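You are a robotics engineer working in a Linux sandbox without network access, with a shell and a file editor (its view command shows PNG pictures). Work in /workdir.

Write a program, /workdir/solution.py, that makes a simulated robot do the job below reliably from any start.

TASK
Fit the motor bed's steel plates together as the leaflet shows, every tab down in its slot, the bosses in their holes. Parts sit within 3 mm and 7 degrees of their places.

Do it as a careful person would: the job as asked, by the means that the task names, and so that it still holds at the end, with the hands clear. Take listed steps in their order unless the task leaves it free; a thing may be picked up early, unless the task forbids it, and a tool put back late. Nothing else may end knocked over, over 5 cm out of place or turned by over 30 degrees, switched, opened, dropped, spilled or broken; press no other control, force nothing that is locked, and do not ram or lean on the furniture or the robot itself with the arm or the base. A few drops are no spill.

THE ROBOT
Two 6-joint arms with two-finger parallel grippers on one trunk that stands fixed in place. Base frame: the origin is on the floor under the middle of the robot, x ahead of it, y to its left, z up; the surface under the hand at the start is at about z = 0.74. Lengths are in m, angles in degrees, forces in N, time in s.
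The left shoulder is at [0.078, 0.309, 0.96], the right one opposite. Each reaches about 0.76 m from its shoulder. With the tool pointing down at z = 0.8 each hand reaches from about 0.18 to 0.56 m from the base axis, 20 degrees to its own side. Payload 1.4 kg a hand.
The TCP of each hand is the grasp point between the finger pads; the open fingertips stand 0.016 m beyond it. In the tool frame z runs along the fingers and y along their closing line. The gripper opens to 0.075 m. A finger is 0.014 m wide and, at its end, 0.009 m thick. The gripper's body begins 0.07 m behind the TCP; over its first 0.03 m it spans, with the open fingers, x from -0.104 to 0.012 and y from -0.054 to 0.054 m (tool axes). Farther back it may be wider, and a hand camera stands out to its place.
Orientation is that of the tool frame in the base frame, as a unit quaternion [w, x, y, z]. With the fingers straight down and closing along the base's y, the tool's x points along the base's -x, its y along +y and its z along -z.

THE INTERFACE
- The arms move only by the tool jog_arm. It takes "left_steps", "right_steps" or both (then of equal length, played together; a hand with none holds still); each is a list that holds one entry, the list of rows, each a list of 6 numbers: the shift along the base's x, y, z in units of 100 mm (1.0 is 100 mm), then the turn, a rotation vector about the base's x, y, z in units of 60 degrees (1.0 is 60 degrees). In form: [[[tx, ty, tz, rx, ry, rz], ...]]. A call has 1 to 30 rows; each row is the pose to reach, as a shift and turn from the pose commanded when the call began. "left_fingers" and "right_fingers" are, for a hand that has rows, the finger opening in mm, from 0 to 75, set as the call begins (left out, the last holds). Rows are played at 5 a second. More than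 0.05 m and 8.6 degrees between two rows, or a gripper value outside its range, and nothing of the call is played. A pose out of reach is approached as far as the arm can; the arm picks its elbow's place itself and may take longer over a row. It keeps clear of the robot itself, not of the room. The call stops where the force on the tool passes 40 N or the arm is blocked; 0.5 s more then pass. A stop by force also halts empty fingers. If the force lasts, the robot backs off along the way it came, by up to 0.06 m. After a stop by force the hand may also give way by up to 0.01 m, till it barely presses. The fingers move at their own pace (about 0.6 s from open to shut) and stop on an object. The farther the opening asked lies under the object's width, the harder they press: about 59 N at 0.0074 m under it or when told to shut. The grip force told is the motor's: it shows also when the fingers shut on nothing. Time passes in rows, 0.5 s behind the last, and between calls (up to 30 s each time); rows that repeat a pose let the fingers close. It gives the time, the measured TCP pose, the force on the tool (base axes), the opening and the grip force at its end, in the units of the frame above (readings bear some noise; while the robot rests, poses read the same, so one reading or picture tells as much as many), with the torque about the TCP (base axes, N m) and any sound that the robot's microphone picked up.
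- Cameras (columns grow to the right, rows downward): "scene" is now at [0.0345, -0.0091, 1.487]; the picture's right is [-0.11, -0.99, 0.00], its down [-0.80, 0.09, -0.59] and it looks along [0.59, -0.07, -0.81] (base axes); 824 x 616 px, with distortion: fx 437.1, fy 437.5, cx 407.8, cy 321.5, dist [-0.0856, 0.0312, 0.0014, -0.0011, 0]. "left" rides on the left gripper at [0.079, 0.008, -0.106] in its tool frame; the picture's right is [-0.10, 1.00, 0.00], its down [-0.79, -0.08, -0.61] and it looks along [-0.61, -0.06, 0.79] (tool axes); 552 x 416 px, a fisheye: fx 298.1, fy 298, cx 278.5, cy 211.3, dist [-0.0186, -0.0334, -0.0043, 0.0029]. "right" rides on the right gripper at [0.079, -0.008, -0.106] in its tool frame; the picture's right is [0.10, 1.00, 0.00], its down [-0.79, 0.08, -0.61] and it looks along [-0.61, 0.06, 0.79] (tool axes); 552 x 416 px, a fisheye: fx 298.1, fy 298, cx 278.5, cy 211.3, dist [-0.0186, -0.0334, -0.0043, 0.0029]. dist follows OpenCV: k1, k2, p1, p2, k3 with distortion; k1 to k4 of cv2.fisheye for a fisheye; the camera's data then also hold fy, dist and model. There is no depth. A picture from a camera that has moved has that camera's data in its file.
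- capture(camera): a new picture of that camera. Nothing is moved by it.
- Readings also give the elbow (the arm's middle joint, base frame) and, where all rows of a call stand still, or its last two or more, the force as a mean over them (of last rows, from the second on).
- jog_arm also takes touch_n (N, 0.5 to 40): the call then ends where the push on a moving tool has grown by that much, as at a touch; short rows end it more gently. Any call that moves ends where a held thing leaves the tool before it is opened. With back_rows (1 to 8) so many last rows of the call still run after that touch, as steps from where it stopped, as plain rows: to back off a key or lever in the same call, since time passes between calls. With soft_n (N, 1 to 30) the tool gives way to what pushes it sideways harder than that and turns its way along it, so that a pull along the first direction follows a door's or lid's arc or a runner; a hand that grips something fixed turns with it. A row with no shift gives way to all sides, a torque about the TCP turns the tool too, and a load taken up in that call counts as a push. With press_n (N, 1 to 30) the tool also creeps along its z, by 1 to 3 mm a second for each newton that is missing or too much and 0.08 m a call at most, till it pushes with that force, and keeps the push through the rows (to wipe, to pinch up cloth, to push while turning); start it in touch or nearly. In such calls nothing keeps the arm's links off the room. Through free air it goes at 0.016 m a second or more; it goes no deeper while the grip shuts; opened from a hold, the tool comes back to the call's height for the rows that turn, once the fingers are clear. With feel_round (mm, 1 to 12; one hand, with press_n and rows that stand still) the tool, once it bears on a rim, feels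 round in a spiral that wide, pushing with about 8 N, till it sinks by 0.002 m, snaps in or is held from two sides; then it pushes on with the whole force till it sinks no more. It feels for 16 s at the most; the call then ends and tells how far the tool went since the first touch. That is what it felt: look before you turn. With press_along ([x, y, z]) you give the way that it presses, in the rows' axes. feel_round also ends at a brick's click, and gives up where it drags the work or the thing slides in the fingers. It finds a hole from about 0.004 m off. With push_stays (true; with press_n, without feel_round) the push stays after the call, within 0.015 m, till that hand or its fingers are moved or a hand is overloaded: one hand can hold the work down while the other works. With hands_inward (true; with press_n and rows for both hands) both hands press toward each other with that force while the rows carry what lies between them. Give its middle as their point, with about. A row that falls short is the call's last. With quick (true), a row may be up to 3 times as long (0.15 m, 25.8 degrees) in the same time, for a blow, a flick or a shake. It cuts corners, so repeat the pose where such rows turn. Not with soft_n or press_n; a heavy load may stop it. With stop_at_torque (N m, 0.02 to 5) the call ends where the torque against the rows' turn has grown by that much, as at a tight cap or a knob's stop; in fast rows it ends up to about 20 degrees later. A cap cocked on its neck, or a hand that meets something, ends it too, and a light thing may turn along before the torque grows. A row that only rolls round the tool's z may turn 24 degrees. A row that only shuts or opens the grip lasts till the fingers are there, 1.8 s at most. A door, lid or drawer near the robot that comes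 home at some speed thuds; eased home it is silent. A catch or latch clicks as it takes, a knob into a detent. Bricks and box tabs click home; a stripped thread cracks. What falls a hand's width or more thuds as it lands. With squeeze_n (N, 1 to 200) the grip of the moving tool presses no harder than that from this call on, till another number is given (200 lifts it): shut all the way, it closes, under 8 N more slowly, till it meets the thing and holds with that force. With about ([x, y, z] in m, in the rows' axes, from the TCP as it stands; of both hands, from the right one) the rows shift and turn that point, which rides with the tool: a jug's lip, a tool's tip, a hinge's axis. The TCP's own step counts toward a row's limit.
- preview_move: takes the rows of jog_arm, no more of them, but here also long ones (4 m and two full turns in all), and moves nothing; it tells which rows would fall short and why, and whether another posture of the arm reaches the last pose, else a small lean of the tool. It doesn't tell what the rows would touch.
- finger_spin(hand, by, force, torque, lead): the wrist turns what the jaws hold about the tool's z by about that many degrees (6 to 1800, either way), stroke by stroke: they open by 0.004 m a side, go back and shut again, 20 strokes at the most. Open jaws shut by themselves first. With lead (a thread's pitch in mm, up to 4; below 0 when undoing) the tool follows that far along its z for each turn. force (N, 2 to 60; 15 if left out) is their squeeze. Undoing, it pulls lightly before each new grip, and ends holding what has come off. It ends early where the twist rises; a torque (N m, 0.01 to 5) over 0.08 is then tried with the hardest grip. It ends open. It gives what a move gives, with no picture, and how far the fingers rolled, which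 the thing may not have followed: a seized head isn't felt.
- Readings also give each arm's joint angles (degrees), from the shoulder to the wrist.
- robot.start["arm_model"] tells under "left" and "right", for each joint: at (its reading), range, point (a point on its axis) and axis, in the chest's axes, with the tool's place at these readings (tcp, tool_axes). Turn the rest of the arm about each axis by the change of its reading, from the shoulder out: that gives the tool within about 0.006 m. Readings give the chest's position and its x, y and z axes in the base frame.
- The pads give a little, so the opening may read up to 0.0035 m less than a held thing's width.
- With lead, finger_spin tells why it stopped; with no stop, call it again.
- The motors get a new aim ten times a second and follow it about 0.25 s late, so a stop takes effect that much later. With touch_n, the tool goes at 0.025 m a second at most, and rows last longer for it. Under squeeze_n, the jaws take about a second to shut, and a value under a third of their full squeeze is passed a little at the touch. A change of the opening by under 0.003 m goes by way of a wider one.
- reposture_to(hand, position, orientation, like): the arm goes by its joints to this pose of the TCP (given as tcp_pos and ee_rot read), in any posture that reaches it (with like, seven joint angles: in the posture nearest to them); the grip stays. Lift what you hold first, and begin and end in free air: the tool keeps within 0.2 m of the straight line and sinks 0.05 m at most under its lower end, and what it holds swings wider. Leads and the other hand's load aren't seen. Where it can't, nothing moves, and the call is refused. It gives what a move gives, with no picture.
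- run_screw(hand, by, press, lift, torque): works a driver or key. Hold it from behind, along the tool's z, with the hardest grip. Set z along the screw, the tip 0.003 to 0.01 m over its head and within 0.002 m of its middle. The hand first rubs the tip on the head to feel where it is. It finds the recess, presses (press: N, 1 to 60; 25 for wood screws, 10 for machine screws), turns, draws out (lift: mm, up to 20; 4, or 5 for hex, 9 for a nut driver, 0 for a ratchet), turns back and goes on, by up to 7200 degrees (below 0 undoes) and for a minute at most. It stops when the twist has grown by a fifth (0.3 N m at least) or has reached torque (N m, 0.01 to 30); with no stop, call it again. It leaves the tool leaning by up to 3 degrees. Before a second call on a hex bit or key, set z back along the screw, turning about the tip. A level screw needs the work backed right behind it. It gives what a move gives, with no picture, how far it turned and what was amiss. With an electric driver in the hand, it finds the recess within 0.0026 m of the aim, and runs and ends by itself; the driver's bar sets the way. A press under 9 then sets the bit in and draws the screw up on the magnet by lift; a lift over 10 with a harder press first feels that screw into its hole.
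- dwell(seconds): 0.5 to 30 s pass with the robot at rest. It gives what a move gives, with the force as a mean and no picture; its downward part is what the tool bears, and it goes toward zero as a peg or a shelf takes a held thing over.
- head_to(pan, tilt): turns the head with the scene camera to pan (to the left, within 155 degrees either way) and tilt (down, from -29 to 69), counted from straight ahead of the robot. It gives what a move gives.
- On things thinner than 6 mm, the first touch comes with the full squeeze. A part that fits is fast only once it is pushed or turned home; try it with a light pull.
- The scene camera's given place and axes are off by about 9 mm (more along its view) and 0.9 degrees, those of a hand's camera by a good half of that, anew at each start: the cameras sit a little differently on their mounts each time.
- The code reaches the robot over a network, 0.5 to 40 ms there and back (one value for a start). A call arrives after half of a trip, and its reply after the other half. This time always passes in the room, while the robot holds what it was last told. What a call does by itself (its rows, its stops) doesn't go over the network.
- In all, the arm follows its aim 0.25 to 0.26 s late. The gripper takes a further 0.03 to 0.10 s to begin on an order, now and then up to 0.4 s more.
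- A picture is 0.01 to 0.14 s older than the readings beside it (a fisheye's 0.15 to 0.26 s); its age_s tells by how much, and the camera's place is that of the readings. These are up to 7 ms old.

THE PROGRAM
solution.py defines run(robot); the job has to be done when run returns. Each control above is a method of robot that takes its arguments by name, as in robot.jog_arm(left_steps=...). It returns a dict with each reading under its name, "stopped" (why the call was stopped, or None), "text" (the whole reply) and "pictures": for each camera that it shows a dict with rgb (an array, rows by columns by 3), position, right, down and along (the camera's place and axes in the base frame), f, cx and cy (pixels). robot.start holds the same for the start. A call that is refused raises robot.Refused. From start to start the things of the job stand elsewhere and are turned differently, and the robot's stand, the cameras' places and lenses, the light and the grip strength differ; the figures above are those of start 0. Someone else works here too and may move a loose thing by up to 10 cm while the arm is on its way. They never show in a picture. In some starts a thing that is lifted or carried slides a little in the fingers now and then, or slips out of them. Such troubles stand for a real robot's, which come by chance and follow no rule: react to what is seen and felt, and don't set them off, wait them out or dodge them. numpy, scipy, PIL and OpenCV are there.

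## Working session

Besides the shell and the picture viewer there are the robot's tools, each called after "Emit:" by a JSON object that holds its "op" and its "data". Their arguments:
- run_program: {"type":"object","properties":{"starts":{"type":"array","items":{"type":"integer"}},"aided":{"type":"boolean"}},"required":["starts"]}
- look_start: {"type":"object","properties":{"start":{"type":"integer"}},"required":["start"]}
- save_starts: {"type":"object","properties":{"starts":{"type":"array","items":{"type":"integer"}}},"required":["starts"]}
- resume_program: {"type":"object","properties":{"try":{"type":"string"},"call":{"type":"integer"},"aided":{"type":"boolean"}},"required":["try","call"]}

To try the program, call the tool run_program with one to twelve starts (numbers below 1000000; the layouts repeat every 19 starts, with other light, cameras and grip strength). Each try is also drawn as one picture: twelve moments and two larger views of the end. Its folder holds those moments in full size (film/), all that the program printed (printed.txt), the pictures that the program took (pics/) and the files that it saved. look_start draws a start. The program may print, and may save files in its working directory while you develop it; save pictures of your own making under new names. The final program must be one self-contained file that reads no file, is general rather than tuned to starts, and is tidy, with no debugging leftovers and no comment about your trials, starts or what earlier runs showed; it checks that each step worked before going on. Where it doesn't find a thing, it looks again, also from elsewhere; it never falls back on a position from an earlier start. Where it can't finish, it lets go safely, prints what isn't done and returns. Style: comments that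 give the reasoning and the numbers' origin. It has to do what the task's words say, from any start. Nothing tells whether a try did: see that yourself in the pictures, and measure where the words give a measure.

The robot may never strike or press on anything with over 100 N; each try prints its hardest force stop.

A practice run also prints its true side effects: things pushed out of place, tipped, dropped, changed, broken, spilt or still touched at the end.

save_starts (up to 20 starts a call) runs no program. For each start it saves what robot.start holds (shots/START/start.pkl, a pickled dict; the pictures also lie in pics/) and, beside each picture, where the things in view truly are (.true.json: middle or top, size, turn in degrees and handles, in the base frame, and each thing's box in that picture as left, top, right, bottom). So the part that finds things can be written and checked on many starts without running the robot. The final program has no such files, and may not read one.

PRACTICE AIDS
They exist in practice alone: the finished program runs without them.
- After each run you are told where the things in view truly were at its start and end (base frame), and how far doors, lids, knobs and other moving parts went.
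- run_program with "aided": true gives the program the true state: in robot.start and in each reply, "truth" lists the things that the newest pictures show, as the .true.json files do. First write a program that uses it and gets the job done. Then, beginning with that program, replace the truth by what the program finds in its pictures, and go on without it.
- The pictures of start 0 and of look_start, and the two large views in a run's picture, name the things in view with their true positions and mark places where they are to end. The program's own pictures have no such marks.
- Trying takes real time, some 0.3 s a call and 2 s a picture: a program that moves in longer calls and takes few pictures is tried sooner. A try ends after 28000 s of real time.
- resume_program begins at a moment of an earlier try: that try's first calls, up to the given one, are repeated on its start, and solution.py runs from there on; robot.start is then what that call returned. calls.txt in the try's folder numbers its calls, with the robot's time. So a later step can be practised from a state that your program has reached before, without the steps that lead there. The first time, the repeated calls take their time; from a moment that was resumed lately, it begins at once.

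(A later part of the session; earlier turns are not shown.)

```bash
cd /workdir && cat src/c_vision.py
```

```text
# --------------------------------------------------------------------------------------
# Seeing: a shape's edges are drawn into a picture and slid onto the edges found there.
# --------------------------------------------------------------------------------------

class View:
    """A picture, its lens, and where the camera is believed to be."""

    def __init__(self, picture):
        self.rgb = np.asarray(picture["rgb"])
        self.focal = np.array([picture["f"], picture.get("fy", picture["f"])])
        self.centre = np.array([picture["cx"], picture["cy"]])
        self.dist = np.array(picture.get("dist", np.zeros(5)))
        self.fisheye = picture.get("model") == "fisheye"
        self.told = pose(picture["position"], orthonormal(np.c_[picture["right"], picture["down"], picture["along"]]))
        self.pose = self.told.copy()
        self.size = np.array(self.rgb.shape[1::-1])
        self.image = cv2.GaussianBlur(self.rgb.astype(np.float32), (0, 0), 0.6)
        self.image *= 130 / np.clip(np.median(self.image), 60, 200)   # so that contrasts compare between cameras
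        self.usable = np.zeros(self.rgb.shape[:2], np.uint8)
        self.usable[3:-3, 3:-3] = 1
        if self.fisheye:          # the lens's circle ends about 280 px from the middle
            rows, columns = np.indices(self.usable.shape)
            self.usable[np.hypot(columns - self.centre[0], rows - self.centre[1]) > 0.92 * self.focal[0]] = 0
        self.blockers = []        # parts of the robot that stood in the way
        self._contrast = {}

    @property
    def eye(self):
        return self.pose[:3, 3]

    def project(self, points):
        return self.project_local((points - self.eye) @ self.pose[:3, :3])

    def project_local(self, local):
        k = self.dist
        if self.fisheye:
            radius = np.maximum(np.hypot(local[..., 0], local[..., 1]), 1e-9)
            angle = np.arctan2(radius, local[..., 2])
            a2 = np.minimum(angle * angle, 1.5)
            flat = local[..., :2] * (angle * (1 + a2 * (k[0] + a2 * (k[1] + a2 * (k[2] + a2 * k[3])))) / radius)[..., None]
        else:
            depth = np.maximum(local[..., 2], 1e-3)
            x, y = local[..., 0] / depth, local[..., 1] / depth
            r2 = np.minimum(x * x + y * y, 3)
            scale = 1 + r2 * (k[0] + r2 * (k[1] + r2 * k[4]))
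            flat = np.stack([x * scale + 2 * k[2] * x * y + k[3] * (r2 + 2 * x * x),
                             y * scale + 2 * k[3] * x * y + k[2] * (r2 + 2 * y * y)], -1)
        return flat * self.focal + self.centre

    def rays(self, pixels):
        """Directions, in the room's axes, in which these pixels look."""
        pixels = np.asarray(pixels, float)
        flat = (pixels - self.centre) / self.focal
        for _ in range(12):
            radius = np.maximum(np.linalg.norm(flat, axis=-1, keepdims=True), 1e-9)
            local = (np.concatenate([flat / radius * np.sin(radius), np.cos(radius)], -1) if self.fisheye
                     else np.concatenate([flat, np.ones_like(radius)], -1))
            flat = flat + (pixels - self.project_local(local)) / self.focal
        return unit(local) @ self.pose[:3, :3].T

    def on_level(self, pixels, height):
        rays = self.rays(pixels)
        return self.eye + rays * ((height - self.eye[2]) / np.minimum(rays[..., 2:], -1e-3))

    def shows(self, pixels):
        at = np.clip(np.rint(pixels).astype(int), 0, self.size - 1)
        return self.usable[at[..., 1], at[..., 0]] > 0

    def blank(self, outline, margin):
        """Leave out what lies behind this outline (points in the camera's frame), and `margin` px around it."""
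        corners = [np.rint(self.project_local(outline)).astype(np.int32)]
        cv2.fillPoly(self.usable, corners, 0)
        cv2.polylines(self.usable, corners, True, 0, 2 * margin + 1)

    def contrast(self, slack):
        """For eight directions, how clearly an edge runs that way within `slack` px of each pixel (0 to 1)."""
        if not self._contrast:
            gx, gy = (cv2.Sobel(self.image, cv2.CV_32F, *d, ksize=3, scale=1 / 8) for d in ((1, 0), (0, 1)))
            xx, xy, yy = (cv2.transform(a * b, np.full((1, 3), 1 / 3)) for a, b in ((gx, gx), (gx, gy), (gy, gy)))
            self._contrast["raw"] = []
            for a in np.arange(8) * np.pi / 8:
                c, s = np.float32(np.cos(a)), np.float32(np.sin(a))
                across = c * c * xx + 2 * c * s * xy + s * s * yy
                sharp = np.maximum(across - 2 * (xx + yy - across), 0)
                self._contrast["raw"].append(sharp / (sharp + np.float32(36)))
        if slack not in self._contrast:
            # In clutter everything matches a little, so take off what is usual in the neighbourhood.
            self._contrast[slack] = np.array(
                [np.where(self.usable, cv2.GaussianBlur(m, (0, 0), slack) - 0.7 * cv2.blur(m, (int(8 * slack) + 5,) * 2), 0)
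                 for m in self._contrast["raw"]], np.float32) * (1 + slack / 2)
        return self._contrast[slack]


class Edges:
    """The edge points of some things that one view should show, about `gap` pixels apart."""

    def __init__(self, view, things, others=(), gap=3.0):
        self.view = view
        parts = []
        for number, thing in enumerate(things):
            shape, eye = thing.shape, apply(inverse(thing.pose), view.eye)
            sight = eye - shape.points
            reach = np.linalg.norm(sight, axis=1)
            sight /= reach[:, None]
            facing = np.c_[np.sum(sight * shape.first, 1), np.sum(sight * shape.second, 1)]
            first, second = (facing > 0).T
            end_on = np.sqrt(np.maximum(1 - np.sum(sight * shape.tangents, 1) ** 2, 0))
            # The far edge of a face seen at under 7 degrees would be taken for its near edge.
            keep = np.where(shape.sharp, facing.max(1) > 0.12, first != second) & (end_on > 0.25)
            keep &= shape.rank < shape.spacing * end_on * view.focal[0] / reach / gap
            index = np.flatnonzero(keep)
            index = index[view.shows(view.project(apply(thing.pose, shape.points[index])))]
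            lifted = shape.points[index] + 0.2 * MM * (shape.first[index] + shape.second[index]) + 0.5 * MM * sight[index]
            parts.append(np.c_[apply(thing.pose, shape.points[index]), shape.tangents[index] @ thing.pose[:3, :3].T,
                               apply(thing.pose, lifted), np.full(len(index), number), index,
                               (first != second)[index], shape.edge[index] + 10000 * number])
        rows = np.vstack(parts)
        for thing in {id(t): t for t in (*things, *others, *view.blockers)}.values():
            rays, middle = rows[:, 6:9] - view.eye, thing.middle - view.eye
            close = np.flatnonzero(np.linalg.norm(cross(unit(rays), middle), axis=1) < thing.shape.radius)
            if len(close):
                back = inverse(thing.pose)
                rows = np.delete(rows, close[thing.shape.hides(apply(back, view.eye), apply(back, rows[close, 6:9]))], 0)
        self.points, self.tangents = rows[:, :3], rows[:, 3:6]
        self.owner, self.index, self.edge = (rows[:, i].astype(int) for i in (9, 10, 12))
        self.outline = rows[:, 11] > 0

    def __len__(self):
        return len(self.points)

    def draw(self, motion):
        """Pixels and their normals after the things have made this motion."""
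        points = apply(motion, self.points)
        pixels = self.view.project(points)
        along = unit(self.view.project(points + 1e-4 * self.tangents @ motion[:3, :3].T) - pixels)
        return points, pixels, np.c_[-along[:, 1], along[:, 0]]

    def look(self, pixels, normals, reach):
        """The colour steps along each normal: where they are (px) and how clear (0 to 1)."""
        steps = np.arange(-reach - 1.5, reach + 1.6, 0.5)
        along = np.c_[normals[:, 1], -normals[:, 0]]
        profile = 0
        for side in (-1.3, 0, 1.3):
            grid = ((pixels + side * along)[:, None] + steps[:, None] * normals[:, None]).astype(np.float32)
            profile = profile + cv2.remap(self.view.image, grid, None, cv2.INTER_LINEAR, borderMode=cv2.BORDER_REPLICATE) / 3
        slope = np.sqrt(np.mean((profile[:, 2:] - profile[:, :-2]) ** 2, 2))
        before, here, after = slope[:, :-2], slope[:, 1:-1], slope[:, 2:]
        peak = (here > before) & (here >= after)
        where = steps[2:-2] + 0.25 * (before - after) / np.minimum(before - 2 * here + after, -1e-6) * peak
        return where, peak * here ** 2 / (here ** 2 + 3.5 ** 2) * (0.5 + 0.5 * here / (slope.max(1, keepdims=True) + 1e-6))


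class Fit:
    """Result of fitting: the motion that the things have to make, how well they then match, how sure it is."""

    def __init__(self, motion, six, matched, covariance, sets):
        self.motion, self.six, self.covariance, self.sets = motion, six, covariance, sets
        self.each = matched
        self.count = len(matched)
        self.support = float(matched.mean()) if len(matched) else 0.0
        self.evidence = float(matched.sum())


def fit(views, things, frame, spread, others=(), reach=(4, 2.5, 1.5, 1.0), start=None, gap=3.0):
    """Move the things as one body onto the edges in the views.

    The motion is a shift and turn in `frame`, expected to be within `spread`. Each round looks a shorter
    way (`reach`, px) for an edge, and takes all edges in reach by their clearness and nearness.
    """
    back, free = inverse(frame), spread > 0
    six = np.zeros(6) if start is None else np.array(start, float)
    covariance, sets, matched = np.diag(spread ** 2), [], np.zeros(0)
    for number, width in enumerate(reach):
        if number in (0, 2):      # what is hidden changes as the things move
            base = frame @ from_six(six) @ back
            placed = [Thing(t.shape, base @ t.pose) for t in things]
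            rest = [t for t in others if t not in things]
            sets = [s for s in (Edges(view, placed, rest, gap) for view in views) if len(s)]
            base = inverse(base)
        if not sets:
            break
        found = []
        for edges in sets:
            here = frame @ from_six(six)
            points, pixels, normals = edges.draw(here @ back @ base)
            arms = points - here[:3, 3]
            pull = np.stack([np.sum((edges.view.project(points + 1e-5 * axis) - pixels) * normals, 1) / 1e-5
                             for axis in np.eye(3)], 1)
            found.append((np.c_[pull @ frame[:3, :3], cross(arms, pull) @ frame[:3, :3]],
                          *edges.look(pixels, normals, np.ceil(2 * width))))
        slopes, where, clear = (np.vstack(column) for column in zip(*found))
        step = np.zeros(6)
        for _ in range(4):
            miss = where - (slopes @ step)[:, None]
            weights = clear * np.exp(-0.5 * (miss / (0.6 * width)) ** 2)
            total = weights.sum(1)
            aim = (weights * where).sum(1) / (total + 1e-9)
            # Neighbouring points err alike, so each counts as if it were good to 1.2 px at best.
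            trust = total / (total + 0.15) * np.minimum(clear.max(1) + 0.2, 1) / max(1.2, 0.8 * width) ** 2
            matrix = (slopes.T * trust @ slopes)[np.ix_(free, free)] + np.diag(spread[free] ** -2.0)
            step[free] = np.linalg.solve(matrix, (slopes.T @ (trust * aim))[free] - six[free] / spread[free] ** 2)
        covariance[np.ix_(free, free)] = np.linalg.inv(matrix)
        matched = (clear * np.exp(-0.5 * ((where - (slopes @ step)[:, None]) / 0.8) ** 2)).max(1)
        six = np.r_[six[:3] + step[:3], rotation_vector(rotation(step[3:]) @ rotation(six[3:]))]
    return Fit(frame @ from_six(six) @ back, six, matched, covariance, sets)


def grid(step, *half_widths):
    """All offsets on a grid, with one column for each half width."""
    axes = [np.arange(-round(h / step), round(h / step) + 1) * step for h in half_widths]
    return np.stack(np.meshgrid(*axes, indexing="ij"), -1).reshape(-1, len(axes))


def scan(sets, motions, offsets, slack, keep=3, apart=8 * MM, most=160):
    """Try every motion with every offset on sets of Edges; the best few, with scores, no two nearer than `apart`."""
    sets = [edges for edges in sets if len(edges)]
    hits = []
    for motion in motions if sets else ():
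        score = np.zeros(len(offsets), np.float32)
        for edges in sets:
            view, stride = edges.view, 1 + len(edges) // most
            points, _, normals = (column[::stride] for column in edges.draw(motion))
            direction = np.rint(np.arctan2(normals[:, 1], normals[:, 0]) / (np.pi / 8)).astype(int) % 8
            local = ((points - view.eye) @ view.pose[:3, :3]).astype(np.float32)
            local = local + (offsets @ view.pose[:3, :3]).astype(np.float32)[:, None]
            at = np.clip(np.rint(view.project_local(local)).astype(int), 0, view.size - 1)
            score += view.contrast(slack)[direction, at[..., 1], at[..., 0]].sum(1) * stride
        for _ in range(keep):
            best = score.argmax()
            hits.append((float(score[best]), pose(offsets[best]) @ motion))
            score[np.linalg.norm(offsets - offsets[best], axis=1) < apart] = -np.inf
    kept = []
    for score, motion in sorted(hits, key=lambda hit: -hit[0]):
        probe = sets[0].points[::1 + len(sets[0]) // 12]
        if all(np.linalg.norm(apply(motion, probe) - apply(other, probe), axis=1).max() > apart for _, other in kept):
            kept.append((score, motion))
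            if len(kept) == keep:
                break
    return kept


def best_fit(views, things, frame, spread, others, hits, **options):
    """The best of the fits that start from each of a scan's hits."""
    fits = [fit(views, things, frame, spread, others, start=to_six(inverse(frame) @ motion @ frame), **options)
            for _, motion in hits or [(0, np.eye(4))]]
    return max(fits, key=lambda result: result.evidence)


class EdgeMap:
    """The edges of several views, drawn onto level planes over the bench.

    A level edge falls on the same cells from every view only in the plane at its true height, so it adds up there.
    Each cell holds the edge's clearness times the cosine and sine of twice its direction, and the clearness itself.
    """
    CELL, STEP = 1.5 * MM, 4 * MM
    CORNER, SIZE = np.array([0.16, -0.66]), (512, 880)

    def __init__(self, views, explained=()):
        """The edges of the `explained` things are left out."""
        self.views, self.levels, self.masks = views, {}, [view.usable.copy() for view in views]
        for view, mask in zip(views, self.masks) if explained else ():
            drawn = np.zeros_like(mask)
            pixels = np.rint(view.project(Edges(view, explained, gap=1.5).points)).astype(int)
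            drawn[pixels[:, 1], pixels[:, 0]] = 1
            for thing in explained:
                if thing.shape is LEAFLET:    # its drawings look like parts
                    ahead = thing.probes[(thing.probes - view.eye) @ view.pose[:3, 2] > 0.05]
                    if len(ahead):
                        cv2.fillConvexPoly(drawn, cv2.convexHull(np.rint(view.project(ahead)).astype(np.int32)), 1)
            mask[cv2.dilate(drawn, np.ones((5, 5))) > 0] = 0

    def level(self, number):
        if number not in self.levels:
            cells = np.indices(np.array(self.SIZE) // 8).transpose(1, 2, 0) * 8 + 3.5
            points = np.dstack([self.CORNER + cells * self.CELL, np.full(cells.shape[:2], TABLE + number * self.STEP)])
            total, count = np.zeros((3, *self.SIZE), np.float32), np.zeros(self.SIZE, np.float32)
            for view, mask in zip(self.views, self.masks):
                sight = points - view.eye
                pixels = view.project(points)
                pixels[unit(sight) @ view.pose[:3, 2] < 0.3] = -1000
                pixels = cv2.resize(pixels.astype(np.float32), self.SIZE[::-1])
                # Pixels to a cell, along the foreshortened way: coarse views count less.
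                detail = view.focal[0] * self.CELL * np.abs(sight[..., 2]) / np.sum(sight ** 2, 2)
                weight = cv2.resize(np.minimum(detail, 1).astype(np.float32), self.SIZE[::-1])
                weight *= cv2.erode(cv2.remap(mask, pixels, None, cv2.INTER_NEAREST), np.ones((3, 3)))
                image = cv2.remap(view.image, pixels, None, cv2.INTER_LINEAR)
                gy, gx = (cv2.Sobel(image, cv2.CV_32F, *d, ksize=3, scale=1 / 8) for d in ((1, 0), (0, 1)))
                xx, xy, yy = (cv2.transform(a * b, np.full((1, 3), 1 / 3)) for a, b in ((gx, gx), (gx, gy), (gy, gy)))
                scale = weight / (xx + yy + 36)
                total += [(yy - xx) * scale, -2 * xy * scale, (xx + yy) * scale]
                count += weight
            self.levels[number] = np.array([cv2.GaussianBlur(part / (count + 0.3), (0, 0), 0.8) for part in total])
        return self.levels[number]

    def match(self, points, tangents, low, high):
        """The mean clearness of edges at these points, for each shift of them between the cells low and high."""
        score = np.zeros(high - low, np.float32)
        twice = 2 * np.arctan2(tangents[:, 1], tangents[:, 0])
        for cell, number, angle in zip(np.rint(points[:, :2] / self.CELL).astype(int),
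                                       np.rint((points[:, 2] - TABLE) / self.STEP).astype(int), twice):
            first, last = np.maximum(low + cell, 0), np.minimum(high + cell, self.SIZE)
            if np.all(last > first):
                part = score[tuple(map(slice, first - low - cell, last - low - cell))]
                for plane, share in zip(self.level(number), (np.cos(angle), np.sin(angle))):
                    part += plane[tuple(map(slice, first, last))] * np.float32(share)
        return score / len(points)

    def find(self, points, tangents, poses, keep, apart, region):
        """Where on the bench these edges, in one of the poses about the origin, match best: (score, pose) pairs."""
        low, high = self._cells(region)
        best, which = np.full(high - low, -1.0, np.float32), np.zeros(high - low, int)
        for number, start in enumerate(poses):
            score = self.match(apply(start, points), tangents @ start[:3, :3].T, low, high)
            which[score > best] = number
            best = np.maximum(best, score)
        return [(score, shift(*spot) @ poses[which[cell]]) for score, spot, cell in self._peaks(best, low, keep, apart)]

    def spots(self, keep, region):
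        """Where edges of many directions crowd together, as on any small thing however it lies."""
        low, high = self._cells(region)
        levels = [[cv2.GaussianBlur(plane, (0, 0), 5) for plane in self.level(number)] for number in (3, 5)]
        score = np.max([total - np.hypot(cosine, sine) for cosine, sine, total in levels], 0)
        return [spot for _, spot, _ in self._peaks(score[tuple(map(slice, low, high))], low, keep, 22 * MM)]

    def _cells(self, region):
        return (np.clip(np.rint((np.array(end) - self.CORNER) / self.CELL).astype(int), 0, self.SIZE) for end in region)

    def _peaks(self, score, low, keep, apart):
        score = score.copy()
        for _ in range(keep):
            cell = np.unravel_index(score.argmax(), score.shape)
            yield float(score[cell]), self.CORNER + (low + cell) * self.CELL, cell
            cv2.circle(score, (int(cell[1]), int(cell[0])), round(apart / self.CELL), -1.0, -1)


def top_edges(things, most):
    """Points and tangents on the edges that show from above and run more or less level."""
    rows = []
    for thing in things:
        shape, up = thing.shape, thing.pose[2, :3]
        first, second = shape.first @ up > 0.05, shape.second @ up > 0.05
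        shown = np.where(shape.sharp, first | second, first != second) & (np.abs(shape.tangents @ up) < 0.75)
        shown &= ~shape.hides(shape.middle + up, shape.points + 0.3 * MM * (shape.first + shape.second + up))
        rows.append(np.c_[apply(thing.pose, shape.points), shape.tangents @ thing.pose[:3, :3].T,
                          shape.rank / shape.spacing][shown])
    rows = np.vstack(rows)
    rows = rows[np.argsort(rows[:, 6])[:most]]
    return rows[:, :3], rows[:, 3:6]
```

```bash
cd /workdir && cat src/d_arm_model.py src/e_arm.py
```

```text
# --------------------------------------------------------------------------------------
# The arm as a chain of six joints, and the hand as a set of shapes.
# --------------------------------------------------------------------------------------

# From robot.start["arm_model"], at the posture with the upper arm upright and the fingers straight down.
# The angles here count from that posture, about these axes for both arms.
JOINT_AXES = np.array([EZ, EY, EY, EY, EX, EZ])
LINKS = np.array([(0.02, 0, 0), (0, 0, 0.264), (0.245, 0, 0.06), (0, 0, -0.074), (0, 0, 0), (-0.044, 0, -0.1663)])
SHOULDER = {"left": np.array([0.06, 0.3, 0.96]), "right": np.array([0.06, -0.3, 0.96])}
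DOWN = np.diag([-1.0, 1.0, -1.0])
WIDE = 75 * MM                    # the fingers' largest opening
FOREARM_SLANT = np.arctan2(LINKS[2, 0], LINKS[2, 2])
LOWEST = np.array([-140, -88, -FOREARM_SLANT / DEG, -178, -88, -118]) * DEG
HIGHEST = np.array([140, 118, 85, -2, 88, 118]) * DEG


def forward(hand, angles):
    """The tool's pose, the joints' places, and the Jacobian (shift and turn in the room's axes)."""
    axes, at, places, spins = np.eye(3), SHOULDER[hand], [], []
    for axis, link, angle in zip(JOINT_AXES, LINKS, angles):
        places.append(at)
        spins.append(axes @ axis)
        axes = axes @ rotation(axis * angle)
        at = at + axes @ link
    places, spins = np.array(places), np.array(spins)
    return pose(at, axes @ DOWN), places, np.vstack([cross(spins, at - places).T, spins.T])


def backward(hand, tool):
    """Joint angles for a pose of the tool, elbow up; out of reach, the elbow comes out overstretched."""
    axes = tool[:3, :3] @ DOWN
    wrist = tool[:3, 3] - axes @ LINKS[5] - SHOULDER[hand]
    swing = np.arctan2(wrist[1], wrist[0])
    m = rotation(-swing * EZ) @ axes
    pitch = np.arctan2(m[0, 2], m[2, 2])
    out = np.hypot(wrist[0], wrist[1]) - LINKS[0, 0] - LINKS[3, 2] * np.sin(pitch)
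    up = wrist[2] - LINKS[3, 2] * np.cos(pitch)
    upper, fore = LINKS[1, 2], np.linalg.norm(LINKS[2])
    bend = np.arccos(np.clip((out ** 2 + up ** 2 - upper ** 2 - fore ** 2) / (2 * upper * fore), -1, 1))
    lift = np.arctan2(out, up) - np.arctan2(fore * np.sin(bend), upper + fore * np.cos(bend))
    elbow = bend - FOREARM_SLANT
    return np.array([swing, lift, elbow, pitch - lift - elbow,
                     -np.arcsin(np.clip(m[1, 2], -1, 1)), np.arctan2(m[1, 0], m[1, 1])])


def leeway(angles):
    """Degrees to the nearest joint limit. The last 12 degrees of the elbow add only 3 mm of reach and are left out."""
    return (np.minimum(angles - LOWEST - 12 * DEG * np.eye(6)[2], HIGHEST - angles)).min() / DEG


def tool_axes(yaw, pitch=0.0, roll=0.0):
    """Fingers down, camera on the near side of `yaw`; a negative pitch points the fingers away from the camera."""
    return rotation(EZ * yaw * DEG) @ rotation(EY * pitch * DEG) @ rotation(EX * roll * DEG) @ DOWN


# Where the hand cameras are meant to sit in the tool's frame (from the task; the right is the left mirrored).
MOUNT = {hand: pose((0.0795, side * 0.0077, -0.1066), orthonormal(np.array(
    [[-side * 0.098, -0.787, -0.609], [0.995, -side * 0.077, -side * 0.060], [0, -0.612, 0.791]])))
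    for hand, side in zip(HANDS, (1, -1))}

# A finger from the side, in three slices with their thickness: the task's sizes, filled in from pictures.
FINGER_SLICES = [([(7, 16), (-7, 16), (-10.5, 10), (-15, 5), (-20, -2), (-26, -12), (7, -12)], 9),
                 ([(7, -12), (-26, -12), (-41, -35), (7, -35)], 17),
                 ([(7, -35), (-41, -35), (-52, -47), (-72, -57), (-100, -63), (-100, -70), (7, -70)], 25)]
FINGERS = {side: Shape("finger", [Prism(outline, *sorted((0, -side * thick)), along="y")
                                  for outline, thick in FINGER_SLICES], 2 * MM) for side in (1, -1)}
PALM = Shape("gripper", [Prism(rectangle(-46, 0, 116, 108), -100, -70),
                         Prism(circle(-44, 0, 64, 8), -200, -100)], 4 * MM)
CAMERA = Shape("hand camera", [Prism([(62, -112), (88, -94), (107, -122), (80, -142)], -22, 22, along="y"),
                               Prism(rectangle(26, 0, 84, 26), -122, -104)], 4 * MM)
LIMBS = {joint: Shape("arm", [Prism(rectangle(0, 0, 70, 80), -35, np.linalg.norm(LINKS[joint]) / MM + 35)], 8 * MM)
         for joint in (1, 2, 3)}

# The finger's edges that stand out against the bench in the hand's own camera (x, y from the pad, z in mm).
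FINGER_LINES = [[(6.6, 0.3, 14.3), (6.6, 2.3, 14.3)],
                [(6.6, 2.5, 14.3), (6.6, 3.1, 12.3), (6.6, 5.6, -1.7), (6.6, 8, -13.7), (6.6, 11.4, -21.7), (6.6, 21.8, -46.7)],
                [(-6.3, 0, 12.3), (-14.6, 0, 3.3), (-19.7, 0, -3.7), (-34.9, 0, -27.7)]]
FINGER_WIRES = {side: Shape("finger", [], lines=[np.array(line) * [1, side, 1] for line in FINGER_LINES]) for side in (1, -1)}


def find_mount(hand, pictures, opening):
    """The camera's pose in the tool's frame, from where the open fingers show in its pictures."""
    views = [View(picture) for picture in pictures]
    for view in views:
        view.pose = MOUNT[hand]
    wires = [Thing(FINGER_WIRES[side], shift(y=side * opening / 2)) for side in (1, -1)]
    offsets = grid(1.5 * MM, 15 * MM, 15 * MM, 33 * MM) @ MOUNT[hand][:3, :3].T     # it strays most along its view
    starts = scan([Edges(view, wires, gap=6) for view in views[:3]], [np.eye(4)], offsets, 1.5, 5, 3 * MM)
    result = best_fit(views, wires, MOUNT[hand], spreads((4, 4, 8), 0.3), (), starts, gap=2)
    return inverse(result.motion) @ MOUNT[hand]


def blank_own_hand(view, mount, opening):
    back = inverse(mount)
    outer = FINGER_LINES[0] + FINGER_LINES[1] + [(7, 25.5, -57), (9, 25.5, -70), (-20, 25.5, -70)]
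    for side in (1, -1):
        for inner in ([(-50, 0, -45)] + FINGER_LINES[2][::-1], [(7, 0, -70)]):
            view.blank(apply(back, (np.array(outer + inner) * MM + [0, opening / 2, 0]) * [1, side, 1]), 3)
    rim = [(9, y, -61) for y in range(-55, 56, 10)] + [(12, y, -100) for y in (55, 20)] + [(30, 0, -106)] + [(12, y, -100) for y in (-20, -55)]
    view.blank(apply(back, np.array(rim) * MM), 3)


def hand_things(tool, opening):
    fingers = [Thing(FINGERS[side], tool @ shift(y=side * opening / 2)) for side in (1, -1)]
    return fingers + [Thing(PALM, tool), Thing(CAMERA, tool)]


def limb_things(places):
    across = unit(cross(EZ, places[1] - places[0]))
    along = {joint: unit(places[joint + 1] - places[joint]) for joint in LIMBS}
    return [Thing(LIMBS[joint], pose(places[joint], np.c_[cross(across, z), across, z])) for joint, z in along.items()]


class Calibration:
    """How the true tool pose follows from the joints' readings, learnt from pictures of the sole plate.

    Unknown are the shoulder's pose (6), and for each joint its zero, its give under gravity and its backlash,
    and a last small correction at the tool (6).
    """
    # Give (rad per N m) and backlash (degrees) as measured on these arms; the task tells how far the zeros stray.
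    USUAL = np.r_[np.zeros(4), -0.7 * DEG, np.zeros(7), np.array([0, 0.4, 1, 6, 4, 0.5]) / 1000,
                  np.array([-0.19, -0.04, -0.02, -0.04, -0.07, -0.04]) * DEG, np.zeros(6)]
    SPREAD = np.r_[spreads((20, 20, 6), 0.7), np.full(6, 2.5 * DEG), np.array([1, 1, 2, 3, 3, 2]) / 1000, np.full(6, 0.04 * DEG),
                   spreads(0.8, 0.25)]
    SCATTER = spreads(0.5, 0.1)   # what no such model explains

    def __init__(self, hand):
        self.hand, self.values, self.samples = hand, self.USUAL.copy(), []
        self.mount = MOUNT[hand]
        self.covariance = np.diag(self.SPREAD ** 2)

    def _chain(self, angles, side, load):
        tool, places, slopes = forward(self.hand, angles)
        # About a kilogram each sits at the elbow, at the wrist and in the hand.
        masses = [(2, 1.0, places[2]), (3, 1.0, places[3]), (6, 1.0, apply(tool, np.array([-0.035, 0, -0.08]))),
                  (6, load, tool[:3, 3])]
        torque = sum(-9.81 * mass * cross(slopes[3:].T, at - places)[:, 2] * (np.arange(6) < joints)
                     for joints, mass, at in masses)
        v = self.values
        tool, places, slopes = forward(self.hand, angles + v[6:12] + v[12:18] * torque + v[18:24] * side)
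        base = about(SHOULDER[self.hand], from_six(v[:6]))
        return base @ tool @ from_six(v[24:]), apply(base, places), slopes, torque

    def tool(self, angles, side, load):
        return self._chain(angles, side, load)[:2]

    def camera(self, angles, side, load):
        """The camera's pose, and how it changes with each unknown."""
        tool, _, joints, torque = self._chain(angles, side, load)
        camera = tool @ self.mount

        def about_point(point, axes):
            return np.block([[axes, cross(axes.T, camera[:3, 3] - point).T], [np.zeros((3, 3)), axes]])
        joints = about_point(tool[:3, 3], np.eye(3)) @ joints
        return camera, np.hstack([about_point(SHOULDER[self.hand], np.eye(3)), joints, joints * torque, joints * side,
                                  about_point(tool[:3, 3], tool[:3, :3])])

    def learn(self, state, seen, covariance):
        """`state` is what camera() takes, `seen` where the picture put the camera."""
        self.samples.append((state, seen, np.linalg.inv(covariance + np.diag(self.SCATTER ** 2))))
        self.solve()

    def solve(self):
        used = self.samples[:12] + self.samples[12:][-40:]
        for _ in range(3 if len(used) < 12 else 1):
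            matrix = np.diag(self.SPREAD ** -2.0)
            pull = matrix @ (self.USUAL - self.values)
            for state, seen, weight in used:
                camera, slopes = self.camera(*state)
                miss = difference(seen, camera)
                weight = weight / (1 + (miss @ weight @ miss / 30) * (len(used) > 5))   # a bad picture counts less
                matrix += slopes.T @ weight @ slopes
                pull += slopes.T @ weight @ miss
            self.covariance = np.linalg.inv(matrix)
            self.values = self.values + self.covariance @ pull


# --------------------------------------------------------------------------------------
# Driving an arm. All moves are planned in joint angles and sent as rows of poses.
# --------------------------------------------------------------------------------------

class Trouble(Exception):
    """A step went wrong in a way that a fresh look and another try may mend."""


class Link:
    """The robot, with its newest readings."""

    def __init__(self, robot):
        self.robot, self.reading = robot, robot.start

    def call(self, control, **arguments):
        self.reading = getattr(self.robot, control)(**arguments)
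        return self.reading

    def picture(self, camera):
        return self.robot.capture(camera=camera)["pictures"][camera]


class Arm:
    STIFFNESS = np.array([80.0, 80.0, 80.0, 12.0, 10.0, 10.0])         # N m per rad, from the sag under a known load
    FRICTION = np.array([0.25, 0.75, 0.55, 0.4, 0.38, 0.4]) * DEG      # by this much a joint trails its command

    def __init__(self, link, hand):
        self.link, self.hand = link, hand
        self.calibration = Calibration(hand)
        self.friction = self.FRICTION.copy()
        self.trim = np.zeros(6)       # what the command needs on top of friction and load, learnt as it goes
        self.side = np.zeros(6)       # the way each joint last moved
        self.drift = np.zeros(6)      # what the newest picture showed beyond the calibration
        self.held, self.grip = None, None     # the part in the hand, and its pose in the tool's frame
        self.newest_view = None
        self.aim = self.goal = self.angles
        self.aim_known = False
        # A picture's told place then gives the joints' readings at that very moment.
        self.told_mount = inverse(forward(hand, self.angles)[0]) @ View(link.reading["pictures"][hand]).told

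    @property
    def angles(self):
        """The joints as read, in this program's counting. They are told to 0.1 degrees only, the TCP's place more finely."""
        reading, mirror = self.link.reading, 1 if self.hand == "left" else -1
        q = np.array(reading[self.hand + "_joint angles"])[[0, 1, 3, 4, 5, 6]] - [0, 0, 90, 90, 90, 0]
        axes = forward(self.hand, q * [-mirror, 1, 1, 1, mirror, mirror] * DEG)[0][:3, :3]
        return backward(self.hand, pose(reading[self.hand + "_tcp_pos"],
                                        orthonormal(axes + 2 * from_quaternion(reading[self.hand + "_ee_rot"]))))

    @property
    def opening(self):
        return self.link.reading[self.hand + "_gripper_width"]

    @property
    def load(self):
        return self.held.shape.mass if self.held else 0.0

    def tool_at(self, angles):
        return moved(self.calibration.tool(angles, self.side, self.load)[0], self.drift)

    @property
    def tool(self):
        return self.tool_at(self.angles)

    def rough_angles(self, tool):
        """Good to half a degree, and quick."""
        values = self.calibration.values
        return backward(self.hand, about(SHOULDER[self.hand], from_six(-values[:6])) @ tool) - values[6:12]

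    def angles_for(self, tool):
        """The readings at which the tool truly is at this pose."""
        angles = self.rough_angles(tool)
        for _ in range(3):
            angles = backward(self.hand, moved(forward(self.hand, angles)[0], difference(tool, self.tool_at(angles))))
        return angles

    def things(self, angles=None, opening=None):
        """The hand and the arm as shapes."""
        tool, places = self.calibration.tool(self.angles if angles is None else angles, self.side, self.load)
        return hand_things(moved(tool, self.drift), self.opening if opening is None else opening) + limb_things(places)

    def _play(self, aims, **options):
        """Send commanded angles, one row each."""
        while len(aims):
            origin = forward(self.hand, self.aim)[0]
            rows = np.array([difference(forward(self.hand, aim)[0], origin) for aim in aims[:30]])
            rows = rows[:max(1, np.sum(np.cumsum(np.linalg.norm(rows[:, 3:], axis=1) > 100 * DEG) == 0))]
            steps = {self.hand + "_steps": [(rows / np.repeat([0.1, 60 * DEG], 3)).tolist()]}
            reply = self.link.call("jog_arm", **steps, **options)
            self.aim, aims = aims[len(rows) - 1], aims[len(rows):]
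            if reply["stopped"] or "short by" in reply["text"]:
                self.aim = self.goal = self.angles
                self.aim_known = False
                raise Trouble(f"the {self.hand} arm stopped: {reply['stopped'] or 'out of reach'}")

    def renew_aim(self):
        """After a stop the commanded pose is known only roughly; a move to where the arm is sets it anew."""
        here = forward(self.hand, self.angles)[0]
        try:
            self.link.call("reposture_to", hand=self.hand, position=here[:3, 3].tolist(),
                           orientation=to_quaternion(here[:3, :3]), like=list(self.link.reading[self.hand + "_joint angles"]))
        except self.link.robot.Refused:
            return
        self.aim, self.goal, self.aim_known = backward(self.hand, here), self.angles, True

    def follow(self, path, push=None, bear=1.0, fingers=None, shake=None):
        """Go through these readings, one row each.

        The joints are soft, so the command leads each by its friction, and by the bend that the load (`bear` of it)
        and the wanted `push` (force and the point where it acts, one pair a row) will cause. With `shake` (one number
        a row, in units of the friction) the command goes to and fro instead, so that the joints cannot stick.
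        """
        aims, last = [], self.aim
        for row, angles in enumerate(path):
            self.side = np.clip(self.side + (angles - self.goal) / (0.06 * DEG), -1, 1) * (shake is None)
            lead = self.side * self.friction if shake is None else (-1) ** row * shake[row] * self.FRICTION * [1, 1, -1, 1, 1, 1]
            self.goal = angles
            tool, _, slopes = forward(self.hand, angles)
            forces = [] if push is None else [(push[row][0], apply(tool, push[row][1]))]
            if self.held:
                forces.append((EZ * 9.81 * self.load * bear, apply(tool @ self.grip, self.held.shape.middle)))
            wrench = sum((np.r_[force, cross(at - tool[:3, 3], force)] for force, at in forces), np.zeros(6))
            aim = angles + lead + self.trim + slopes.T @ wrench / self.STIFFNESS
            aim = np.clip(aim, LOWEST + np.array([1, 1, 4, 1, 1, 1]) * DEG, HIGHEST - DEG / 2)
            aims += self.between(last, aim, 45 * MM, 7.5)
            last = aim
        self._play(aims, **({} if fingers is None else {self.hand + "_fingers": float(fingers / MM)}))

    def between(self, start, end, step, degrees, ease=False):
        """Angles from start to end, so close that the tool moves `step` and turns `degrees` at most."""
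        poses = [forward(self.hand, start + (end - start) * t)[0] for t in np.linspace(0, 1, 5)]
        pace = 4 * max(np.linalg.norm(difference(a, b).reshape(2, 3), axis=1) @ np.diag([1 / step, 1 / (degrees * DEG)]) @ axis
                       for a, b in zip(poses, poses[1:]) for axis in np.eye(2))
        count = int(pace * (1.35 if ease else 1.05)) + (2 if ease else 1)
        t = np.arange(1, count + 1) / count
        if ease:                  # gentle at both ends, so that nothing held is shaken
            t = t - 0.55 * np.sin(2 * np.pi * t) / (2 * np.pi)
        return [start + (end - start) * share for share in t]

    def straight(self, start, end, step, degrees=4.0):
        """Angles along the straight way between two poses of the tool."""
        change = difference(end, start)
        count = max(1, int(np.ceil(max(np.linalg.norm(change[:3]) / step, np.linalg.norm(change[3:]) / (degrees * DEG)) - 1e-6)))
        return [self.angles_for(moved(start, change * (i + 1) / count)) for i in range(count)]

    def learn_lag(self, rate):
        """In free air, whatever the joints still miss goes into the next commands."""
        miss = np.clip(self.goal - self.angles, -1.5 * DEG, 1.5 * DEG)
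        self.trim = self.trim + rate * miss
        self.friction = np.clip(self.friction + 0.12 * miss * self.side, 0.5 * self.FRICTION, 1.8 * self.FRICTION)

    def steady(self, tool, within, size=2.2):
        """Come to rest at this pose in free air. A shake that dies away leaves each joint within about 0.06 degrees."""
        goal = self.angles_for(tool)
        self.follow(self.between(self.goal, goal, 8 * MM, 2.5))
        for _ in range(4):
            self.side = np.zeros(6)
            goal = self.angles_for(tool)
            self.follow([goal] * 18, shake=np.r_[np.linspace(size, 0.8, 16), 0, 0])
            self.trim = self.trim + 0.7 * np.clip(goal - self.angles, -DEG, DEG)
            miss = difference(self.tool, tool)
            if np.linalg.norm(miss[:3]) + 0.05 * np.linalg.norm(miss[3:]) < within:
                break
```

```bash
cd /workdir && cat src/f_bench.py src/g_survey.py
```

```text
# --------------------------------------------------------------------------------------
# The bench: what is known to be where, and looking and moving about on it.
# --------------------------------------------------------------------------------------

def note(*words):
    print(*words, flush=True)


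def other(hand):
    return HANDS[hand == "left"]


def viewpoint(hand, target, yaw, pitch, distance, roll=0.0, aside=0.0):
    """The tool's pose from which the target shows 17 degrees above the picture's middle, clear of the fingers."""
    camera = pose(axes=tool_axes(yaw, pitch, roll)) @ MOUNT[hand]
    sight = camera[:3, :3] @ rotation(EY * aside * DEG) @ rotation(EX * 17 * DEG) @ EZ
    return pose(target - sight * distance, camera[:3, :3]) @ inverse(MOUNT[hand])


class Bench:
    """The sole plate, where the first scene picture puts it, is the measure of all places."""

    def __init__(self, robot):
        self.link = Link(robot)
        self.arms = {hand: Arm(self.link, hand) for hand in HANDS}
        self.sole = None
        self.fitted = []          # parts that are in their places
        self.loose = []           # parts that are not
        self.fixtures = [Thing(DECK, np.eye(4))]      # later also the leaflet, the stands, the rest and the block
        self.floor = TABLE + 0.085    # till the bench is surveyed, stay above the tallest thing on it
        self.wall = 0.72
        self.scene_error = np.eye(4)

    @property
    def things(self):
        return ([self.sole] if self.sole else []) + self.fitted + self.loose + self.fixtures

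    def obstacles(self, arm, without=()):
        """All that this arm and its load must keep clear of."""
        things = [thing for thing in self.things if thing is not arm.held and thing not in without]
        return Obstacles(things, self.wall, self.floor, self.arms[other(arm.hand)].things())

    # ---- moving ----

    def clearance(self, arm, angles, obstacles, opening=None):
        things = arm.things(angles, opening)
        if arm.held:
            things.append(Thing(arm.held.shape, things[2].pose @ arm.grip))
        return obstacles.clearance(things)

    def route(self, arm, goal, opening=None):
        """Postures to go through, by the joints, to reach the goal without touching anything."""
        obstacles, start = self.obstacles(arm), arm.goal
        need = min(20 * MM, *(self.clearance(arm, end, obstacles, opening) - 2 * MM for end in (start, goal)))

        def raised(angles, by):
            angles = arm.angles_for(shift(z=by) @ arm.tool_at(angles))
            return np.clip(angles, LOWEST + np.array([3, 3, 14, 3, 3, 3]) * DEG, HIGHEST - 3 * DEG)
        detours = [[]] + [vias for by in (0.04, 0.1) for vias in
                          ([raised(start, by)], [raised(goal, by)], [raised(start, by), raised(goal, by)])]
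        detours.append([raised(start, 0.1), self.parking(arm), raised(goal, 0.1)])
        for vias in detours:
            stops = [start, *vias, goal]
            if all(self.clearance(arm, angles, obstacles, opening) >= need
                   for a, b in zip(stops, stops[1:]) for angles in arm.between(a, b, 20 * MM, 6)):
                return stops[1:]
        return None

    def travel(self, arm, goal, fingers=None):
        if not arm.aim_known:
            arm.renew_aim()
        stops = self.route(arm, goal, fingers)
        if stops is None:
            raise Trouble(f"no clear way for the {arm.hand} arm")
        step = 30 * MM if arm.held else 40 * MM
        path = [angles for a, b in zip([arm.goal] + stops, stops) for angles in arm.between(a, b, step, 6.5, ease=True)]
        arm.drift = np.zeros(6)
        # The last rows stand still, as a hand's picture is a quarter of a second old when it comes.
        arm.follow(path + [goal] * 2, fingers=fingers)
        arm.learn_lag(0.2)

    def parking(self, arm):
        side = 1 if arm.hand == "left" else -1
        return backward(arm.hand, pose((0.22, side * 0.55, 0.96), tool_axes(side * 30, -10)))

    def park(self, arm):
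        if np.abs(arm.goal - self.parking(arm)).max() > DEG:
            self.travel(arm, self.parking(arm))

    # ---- looking ----

    def register(self, view, spread):
        """Correct the camera's pose by the sole plate and what is fitted on it; the fit, if they show well enough."""
        anchors, frame = [self.sole] + self.fitted, pose(view.eye)
        edges = Edges(view, anchors, self.things)
        if len(edges) < 100:
            return None
        middle = edges.points.mean(0)
        doubt = np.linalg.norm(spread[:3]) + np.linalg.norm(spread[3:]) * np.linalg.norm(middle - view.eye)
        result = fit([view], anchors, frame, spread, self.things) if doubt < 6 * MM else None
        if result is None or result.support < 0.5:
            wide = np.clip(1.5 * doubt, 10 * MM, 56 * MM)
            turns = [0] + both_ways(3, 6) if doubt > 12 * MM else [0]
            depths = [0] + both_ways(0.012) if doubt > 12 * MM else [0]
            motions = [about(middle, turn(EZ, a)) @ pose(unit(middle - view.eye) * d) for a in turns for d in depths]
            starts = scan([edges], motions, grid(2 * MM, wide, wide) @ view.pose[:3, :2].T, 2.0)
            result = best_fit([view], anchors, frame, np.maximum(spread, spreads(2, 0.4)), self.things, starts,
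                              reach=(6, 4, 2.5, 1.5, 1, 1))
        if result.support < 0.4 or result.count < 80:
            return None
        view.pose = inverse(result.motion) @ view.pose
        return result

    def look(self, camera):
        """A new picture, with the camera's pose as well as it can be known."""
        picture = self.link.picture(camera)
        view = View(picture)
        view.picture = picture
        view.blockers = [thing for hand in HANDS if hand != camera for thing in self.arms[hand].things()]
        if camera == "scene":
            view.pose = view.told @ self.scene_error
            view.anchored = self.sole is not None and self.register(view, spreads(1, 0.15)) is not None
            return view
        arm = self.arms[camera]
        calibration = arm.calibration
        state = (backward(camera, view.told @ inverse(arm.told_mount)), arm.side, arm.load)
        view.pose, slopes = calibration.camera(*state)
        blank_own_hand(view, calibration.mount, arm.opening)
        arm.newest_view = view
        spread = 1.5 * np.sqrt(np.diag(slopes @ calibration.covariance @ slopes.T) + calibration.SCATTER ** 2)
        if arm.held:
            arm.held.pose = view.pose @ inverse(calibration.mount) @ arm.grip
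        result = self.register(view, spread)
        view.anchored = result is not None
        if view.anchored and np.all(np.diag(result.covariance) < spreads(1.0, 0.25) ** 2):
            calibration.learn(state, view.pose, result.covariance)
        tool = view.pose @ inverse(calibration.mount)
        arm.drift = difference(tool, calibration.tool(*state)[0])
        if arm.held:
            arm.held.pose = tool @ arm.grip
        return view

    def find_sole(self):
        for pan, tilt in ((0, 58), (12, 50), (-12, 64)):
            self.link.call("head_to", pan=pan, tilt=tilt)
            view = self.look("scene")
            level = shift(z=TABLE + 8 * MM)
            turns = [turn(EZ, a) @ level for a in range(-90, 90, 3)]
            fits = []
            for _, place in EdgeMap([view]).find(*top_edges([Thing(SOLE, np.eye(4))], 200), turns, 4, 12 * MM,
                                                 ((0.25, -0.3), (0.7, 0.3))):
                sole = Thing(SOLE, place)
                # The camera is off by about 9 mm and 0.9 degrees; seen from the plate, that is a tilt and a lift.
                result = fit([view], [sole], place, spreads((5, 5, 12), (0.9, 0.9, 3)), reach=(5, 4, 2.5, 1.5, 1, 1))
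                fits.append((result.evidence, result.support, result.motion @ place))
            _, support, seen = max(fits, key=lambda entry: entry[0])
            if support > 0.4:
                spot = view.on_level(view.project(seen[:3, 3]), level[2, 3])
                self.sole = Thing(SOLE, pose(spot) @ turn(EZ, heading(seen[:3, 0])))
                view.pose = self.sole.pose @ inverse(seen) @ view.pose
                self.scene_error = inverse(view.told) @ view.pose
                return view
        raise Trouble("the sole plate is not to be seen")

    def calibrate(self, arm):
        """Look at the sole plate from postures like those of the work. The pictures also serve the survey."""
        side = 1 if arm.hand == "right" else -1
        middle, views, pictures = self.sole.pose[:3, 3], [], [self.link.robot.start["pictures"][arm.hand]]
        arm.calibration.mount = find_mount(arm.hand, pictures, arm.opening)
        # Shift of the aim from the plate's middle (ahead, outward), then yaw, pitch, roll and aside in degrees.
        for ahead, outward, *angles in ((0, 0, 35, -10, 0, 0), (-0.03, 0, 100, -5, 10, 0), (0.08, -0.05, 60, -40, -10, 0),
                                        (0.18, 0, 25, -35, 0, 0), (0.18, 0.16, 15, -35, 0, 0), (0, 0.06, -15, -5, -12, 0),
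                                        (0, 0.2, 0, -15, 10, 0), (0, 0.26, 70, -25, 0, 0)):
            yaw, pitch, roll, aside = angles
            obstacles = self.obstacles(arm)
            for distance, more in itertools.product((0.26, 0.3, 0.34, 0.38), (0, -10, -20)):
                goal = arm.angles_for(viewpoint(arm.hand, middle + [ahead, -side * outward, 0], side * yaw, pitch + more,
                                                distance, side * roll, side * aside))
                if leeway(goal) > 4 and self.clearance(arm, goal, obstacles) >= Obstacles.FAR:
                    self.travel(arm, goal)
                    views.append(self.look(arm.hand))
                    pictures.append(views[-1].picture)
                    break
            if len(pictures) == 5:
                arm.calibration.mount = find_mount(arm.hand, pictures, arm.opening)
                arm.calibration.solve()
        self.park(arm)
        return views


# --------------------------------------------------------------------------------------
# Finding the parts.
# --------------------------------------------------------------------------------------

def standing(shape, x, y):
    """A plate in the groove at y of a stand, its lowest point on the 8 mm board."""
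    return Thing(shape, shift(x * MM, y * MM, 8 * MM - shape.box[0, 2]))


STANDS = {SHORT_STAND: [standing(END_RIB, 0, y) for y in both_ways(78)] + [standing(MIDDLE_RIB, 0, y) for y in both_ways(26)],
          LONG_STAND: [standing(LONG_RIB, 0, y) for y in (0, -55)] + [standing(EYE, x, 55) for x in both_ways(50)]}
FLAT = spreads((6, 6, 0), (0, 0, 3))


def placed(things, place):
    return [Thing(thing.shape, place @ thing.pose) for thing in things]


def clearest(views, point, count):
    """The views that show this point largest."""
    seeing = [view for view in views if (point - view.eye) @ view.pose[:3, 2] > 0 and view.shows(view.project(point))]
    return sorted(seeing, key=lambda view: np.linalg.norm(point - view.eye) / view.focal[0])[:count]


def refit(views, thing, others, spread, search=0.0, frame=None):
    """Fit a thing near where it is believed to be, after a search that far to the sides, and move it there."""
    gap = 2 if thing.shape in (BOSS, EYE) else 3
    hits = scan([Edges(view, [thing], others, gap) for view in views], [np.eye(4)], grid(1.2 * MM, search, search, 0), 1.5,
                apart=3 * MM) if search else []
    result = best_fit(views, [thing], thing.pose if frame is None else frame, spread, others, [(0, np.eye(4))] + hits,
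                      reach=(6, 4, 2.5, 1.5, 1, 1), gap=gap)
    thing.pose = result.motion @ thing.pose
    return result


def find_fixture(edge_map, things, yaws, known, region):
    """The pose at which these things, which stand level on the bench, match best, and the fit there."""
    poses = [shift(z=TABLE) @ turn(EZ, yaw) for yaw in yaws]
    fits = []
    for _, place in edge_map.find(*top_edges(things, 110), poses, 4, 12 * MM, region):
        result = fit(clearest(edge_map.views, place[:3, 3], 5), placed(things, place), place, FLAT, known,
                     reach=(6, 4, 4, 2.5, 1.5, 1), gap=5)
        fits.append((result.motion @ place, result))
    return max(fits, key=lambda entry: entry[1].support * min(entry[1].count, 300))


def find_leaflet(view, sole):
    """It stands somewhere behind the work and leans back by 30 degrees."""
    foot = pose(sole.pose[:3, 3] + [0.37, 0, -8 * MM])
    leaflet = Thing(LEAFLET, foot @ turn(EY, -60))
    turns = [about(foot[:3, 3], turn(EZ, yaw)) for yaw in range(-16, 17, 2)]
    starts = scan([Edges(view, [leaflet])], turns, grid(4 * MM, 0.12, 0.2, 0), 2.0)
    leaflet.pose = best_fit([view], [leaflet], foot, spreads((100, 100, 2), (0, 2, 10)), (), starts).motion @ leaflet.pose
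    return leaflet


def lifted(height, tilt=np.eye(4), yaws=(0,)):
    return [shift(z=TABLE + height) @ turn(EZ, yaw) @ tilt for yaw in yaws]


def settle(views, thing, others):
    """Fit a roughly placed rail or boss; how well it then matches (0 if it sinks into another thing or floats)."""
    frame, spread, gap = ((thing.pose, spreads(5, (10, 4, 3)), 4) if thing.shape is RAIL
                          else (pose(thing.middle), spreads(3, (2, 2, 8)), 2))
    result = fit(clearest(views, thing.middle, 5), [thing], frame, spread, others, reach=(5, 3.5, 2.5, 1.5, 1), gap=gap)
    thing.pose = result.motion @ thing.pose
    if result.count < 40 or thing.overlaps(others) or abs(Obstacles(others).clearance([thing])) > 3 * MM:
        return 0.0
    return result.support


def distinct(found):
    """Of (match, thing) pairs, the best that leave each other room."""
    kept = []
    for match, thing in sorted(found, key=lambda entry: -entry[0]):
        if match > 0 and not thing.overlaps([t for _, t in kept]):
            kept.append((match, thing))
    return kept


def find_rails(views, known, count, region):
    """Rails lie flat on the sole plate or the bench, on the rest or the block, or askew on one of these."""
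    edge_map, yaws = EdgeMap(views, known), range(0, 180, 4)
    lies = ([lifted(height * MM, yaws=yaws) for height in (11.5, 3.5, 16)]
            + [lifted(12 * MM, turn(EX, roll), yaws) for roll in both_ways(25)]
            + [lifted(16 * MM, turn(EY, pitch), yaws) for pitch in both_ways(8)])
    found, sure = [], []
    for poses in lies:
        for _, place in edge_map.find(*top_edges([Thing(RAIL, np.eye(4))], 70), poses, 5, 15 * MM, region):
            rail = Thing(RAIL, place)
            if not rail.overlaps(sure):
                found = distinct(found + [(settle(views, rail, known + sure), rail)])
                sure = [thing for match, thing in found if match > 0.68]
            if len(sure) >= count:
                return found
    return found


def surfaces(spot, things):
    """Heights over the bench of what a small thing near this spot may rest on."""
    columns = spot + grid(8 * MM, 8 * MM, 8 * MM)
    levels = np.arange(0.5, 75) * MM
    points = np.c_[np.repeat(columns, len(levels), 0), np.tile(TABLE + levels, len(columns))]
    inside = np.any([thing.shape.distance(apply(inverse(thing.pose), points)) < 0 for thing in things], 0)
    tops = (inside.reshape(len(columns), -1) * (levels + 0.5 * MM)).max(1)
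    heights, votes = np.unique(np.round(tops / (4 * MM)) * 4 * MM, return_counts=True)
    return heights[np.argsort(-votes)[:2]]


def boss_at(views, spot, known, reach=13 * MM):
    """The likeliest boss near a spot, on its spigot, on its side or on its head, and how well it matches."""
    views, offsets = clearest(views, np.r_[spot, TABLE + 12 * MM], 4), grid(1.5 * MM, reach, reach, 0)
    near = [thing for thing in known if np.linalg.norm(thing.middle[:2] - spot) < thing.shape.radius + 0.12]
    best = (0.0, None)
    for rise, tilt, yaws in ((14.5, 0, [0]), (10.8, 90, range(0, 360, 20)), (8, 180, [0])):
        hits = []
        for height in surfaces(spot, known):
            for place in lifted(height + rise * MM, turn(EY, tilt), yaws):
                boss = Thing(BOSS, shift(*spot) @ place)
                sets = [Edges(view, [boss], near, 2) for view in views]
                hits += [(score, motion @ boss.pose) for score, motion in scan(sets, [np.eye(4)], offsets, 1.0, 1)]
        for _, place in sorted(hits, key=lambda hit: -hit[0])[:3]:
            boss = Thing(BOSS, place)
            # A boss on its head looks much like one on its spigot, and is far less likely.
            best = max(best, (settle(views, boss, known) - 0.06 * (tilt == 180), boss), key=lambda entry: entry[0])
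        if best[0] > 0.67:
            break
    return best


def find_bosses(views, known, count, region):
    found = []
    for spot in EdgeMap(views, known).spots(count + 7, region):
        found = distinct(found + [boss_at(views, spot, known)])
        if sum(match > 0.6 for match, _ in found) >= count:
            break
    return found


def survey(bench):
    """Find everything on the bench, and learn on the way where the hands truly go."""
    for arm in bench.arms.values():
        bench.park(arm)
    views = [bench.find_sole()]
    for arm in bench.arms.values():
        views += bench.calibrate(arm)
    leaflet = find_leaflet(views[0], bench.sole)
    bench.wall = leaflet.pose[0, 3] + 0.04
    region = ((0.16, -0.62), (bench.wall - 0.02, 0.62))
    known = [bench.sole, leaflet]
    for shape, turns in ((SHORT_STAND, 180), (LONG_STAND, 360), (REST, 180), (BLOCK, 180)):
        things = [Thing(shape, np.eye(4))] + STANDS.get(shape, [])
        place, result = find_fixture(EdgeMap(views, known), things, range(0, turns, 3), known, region)
        known += placed(things, place)
        trace(shape.name, place[:3, 3], result.support)  #DEV
    for thing in known:
        if thing.shape in PLATES:     # they lean in their grooves
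            result = refit(clearest(views, thing.middle, 5), thing, known, spreads((4, 1, 0.3), (5, 0.2, 0.7)))
            trace(thing.shape.name, result.six * UNITS, result.support)  #DEV
    for finder, count in ((find_rails, 2), (find_bosses, 4)):
        found = finder(views, known, count, region)[:count]
        known += [thing for _, thing in found]
        trace(*[(t.shape.name, t.middle.round(3), round(m, 2)) for m, t in found])  #DEV
    bench.loose = [thing for thing in known if thing.shape in PARTS]
    bench.fixtures += [thing for thing in known[1:] if thing.shape not in PARTS]
    bench.floor = TABLE
```

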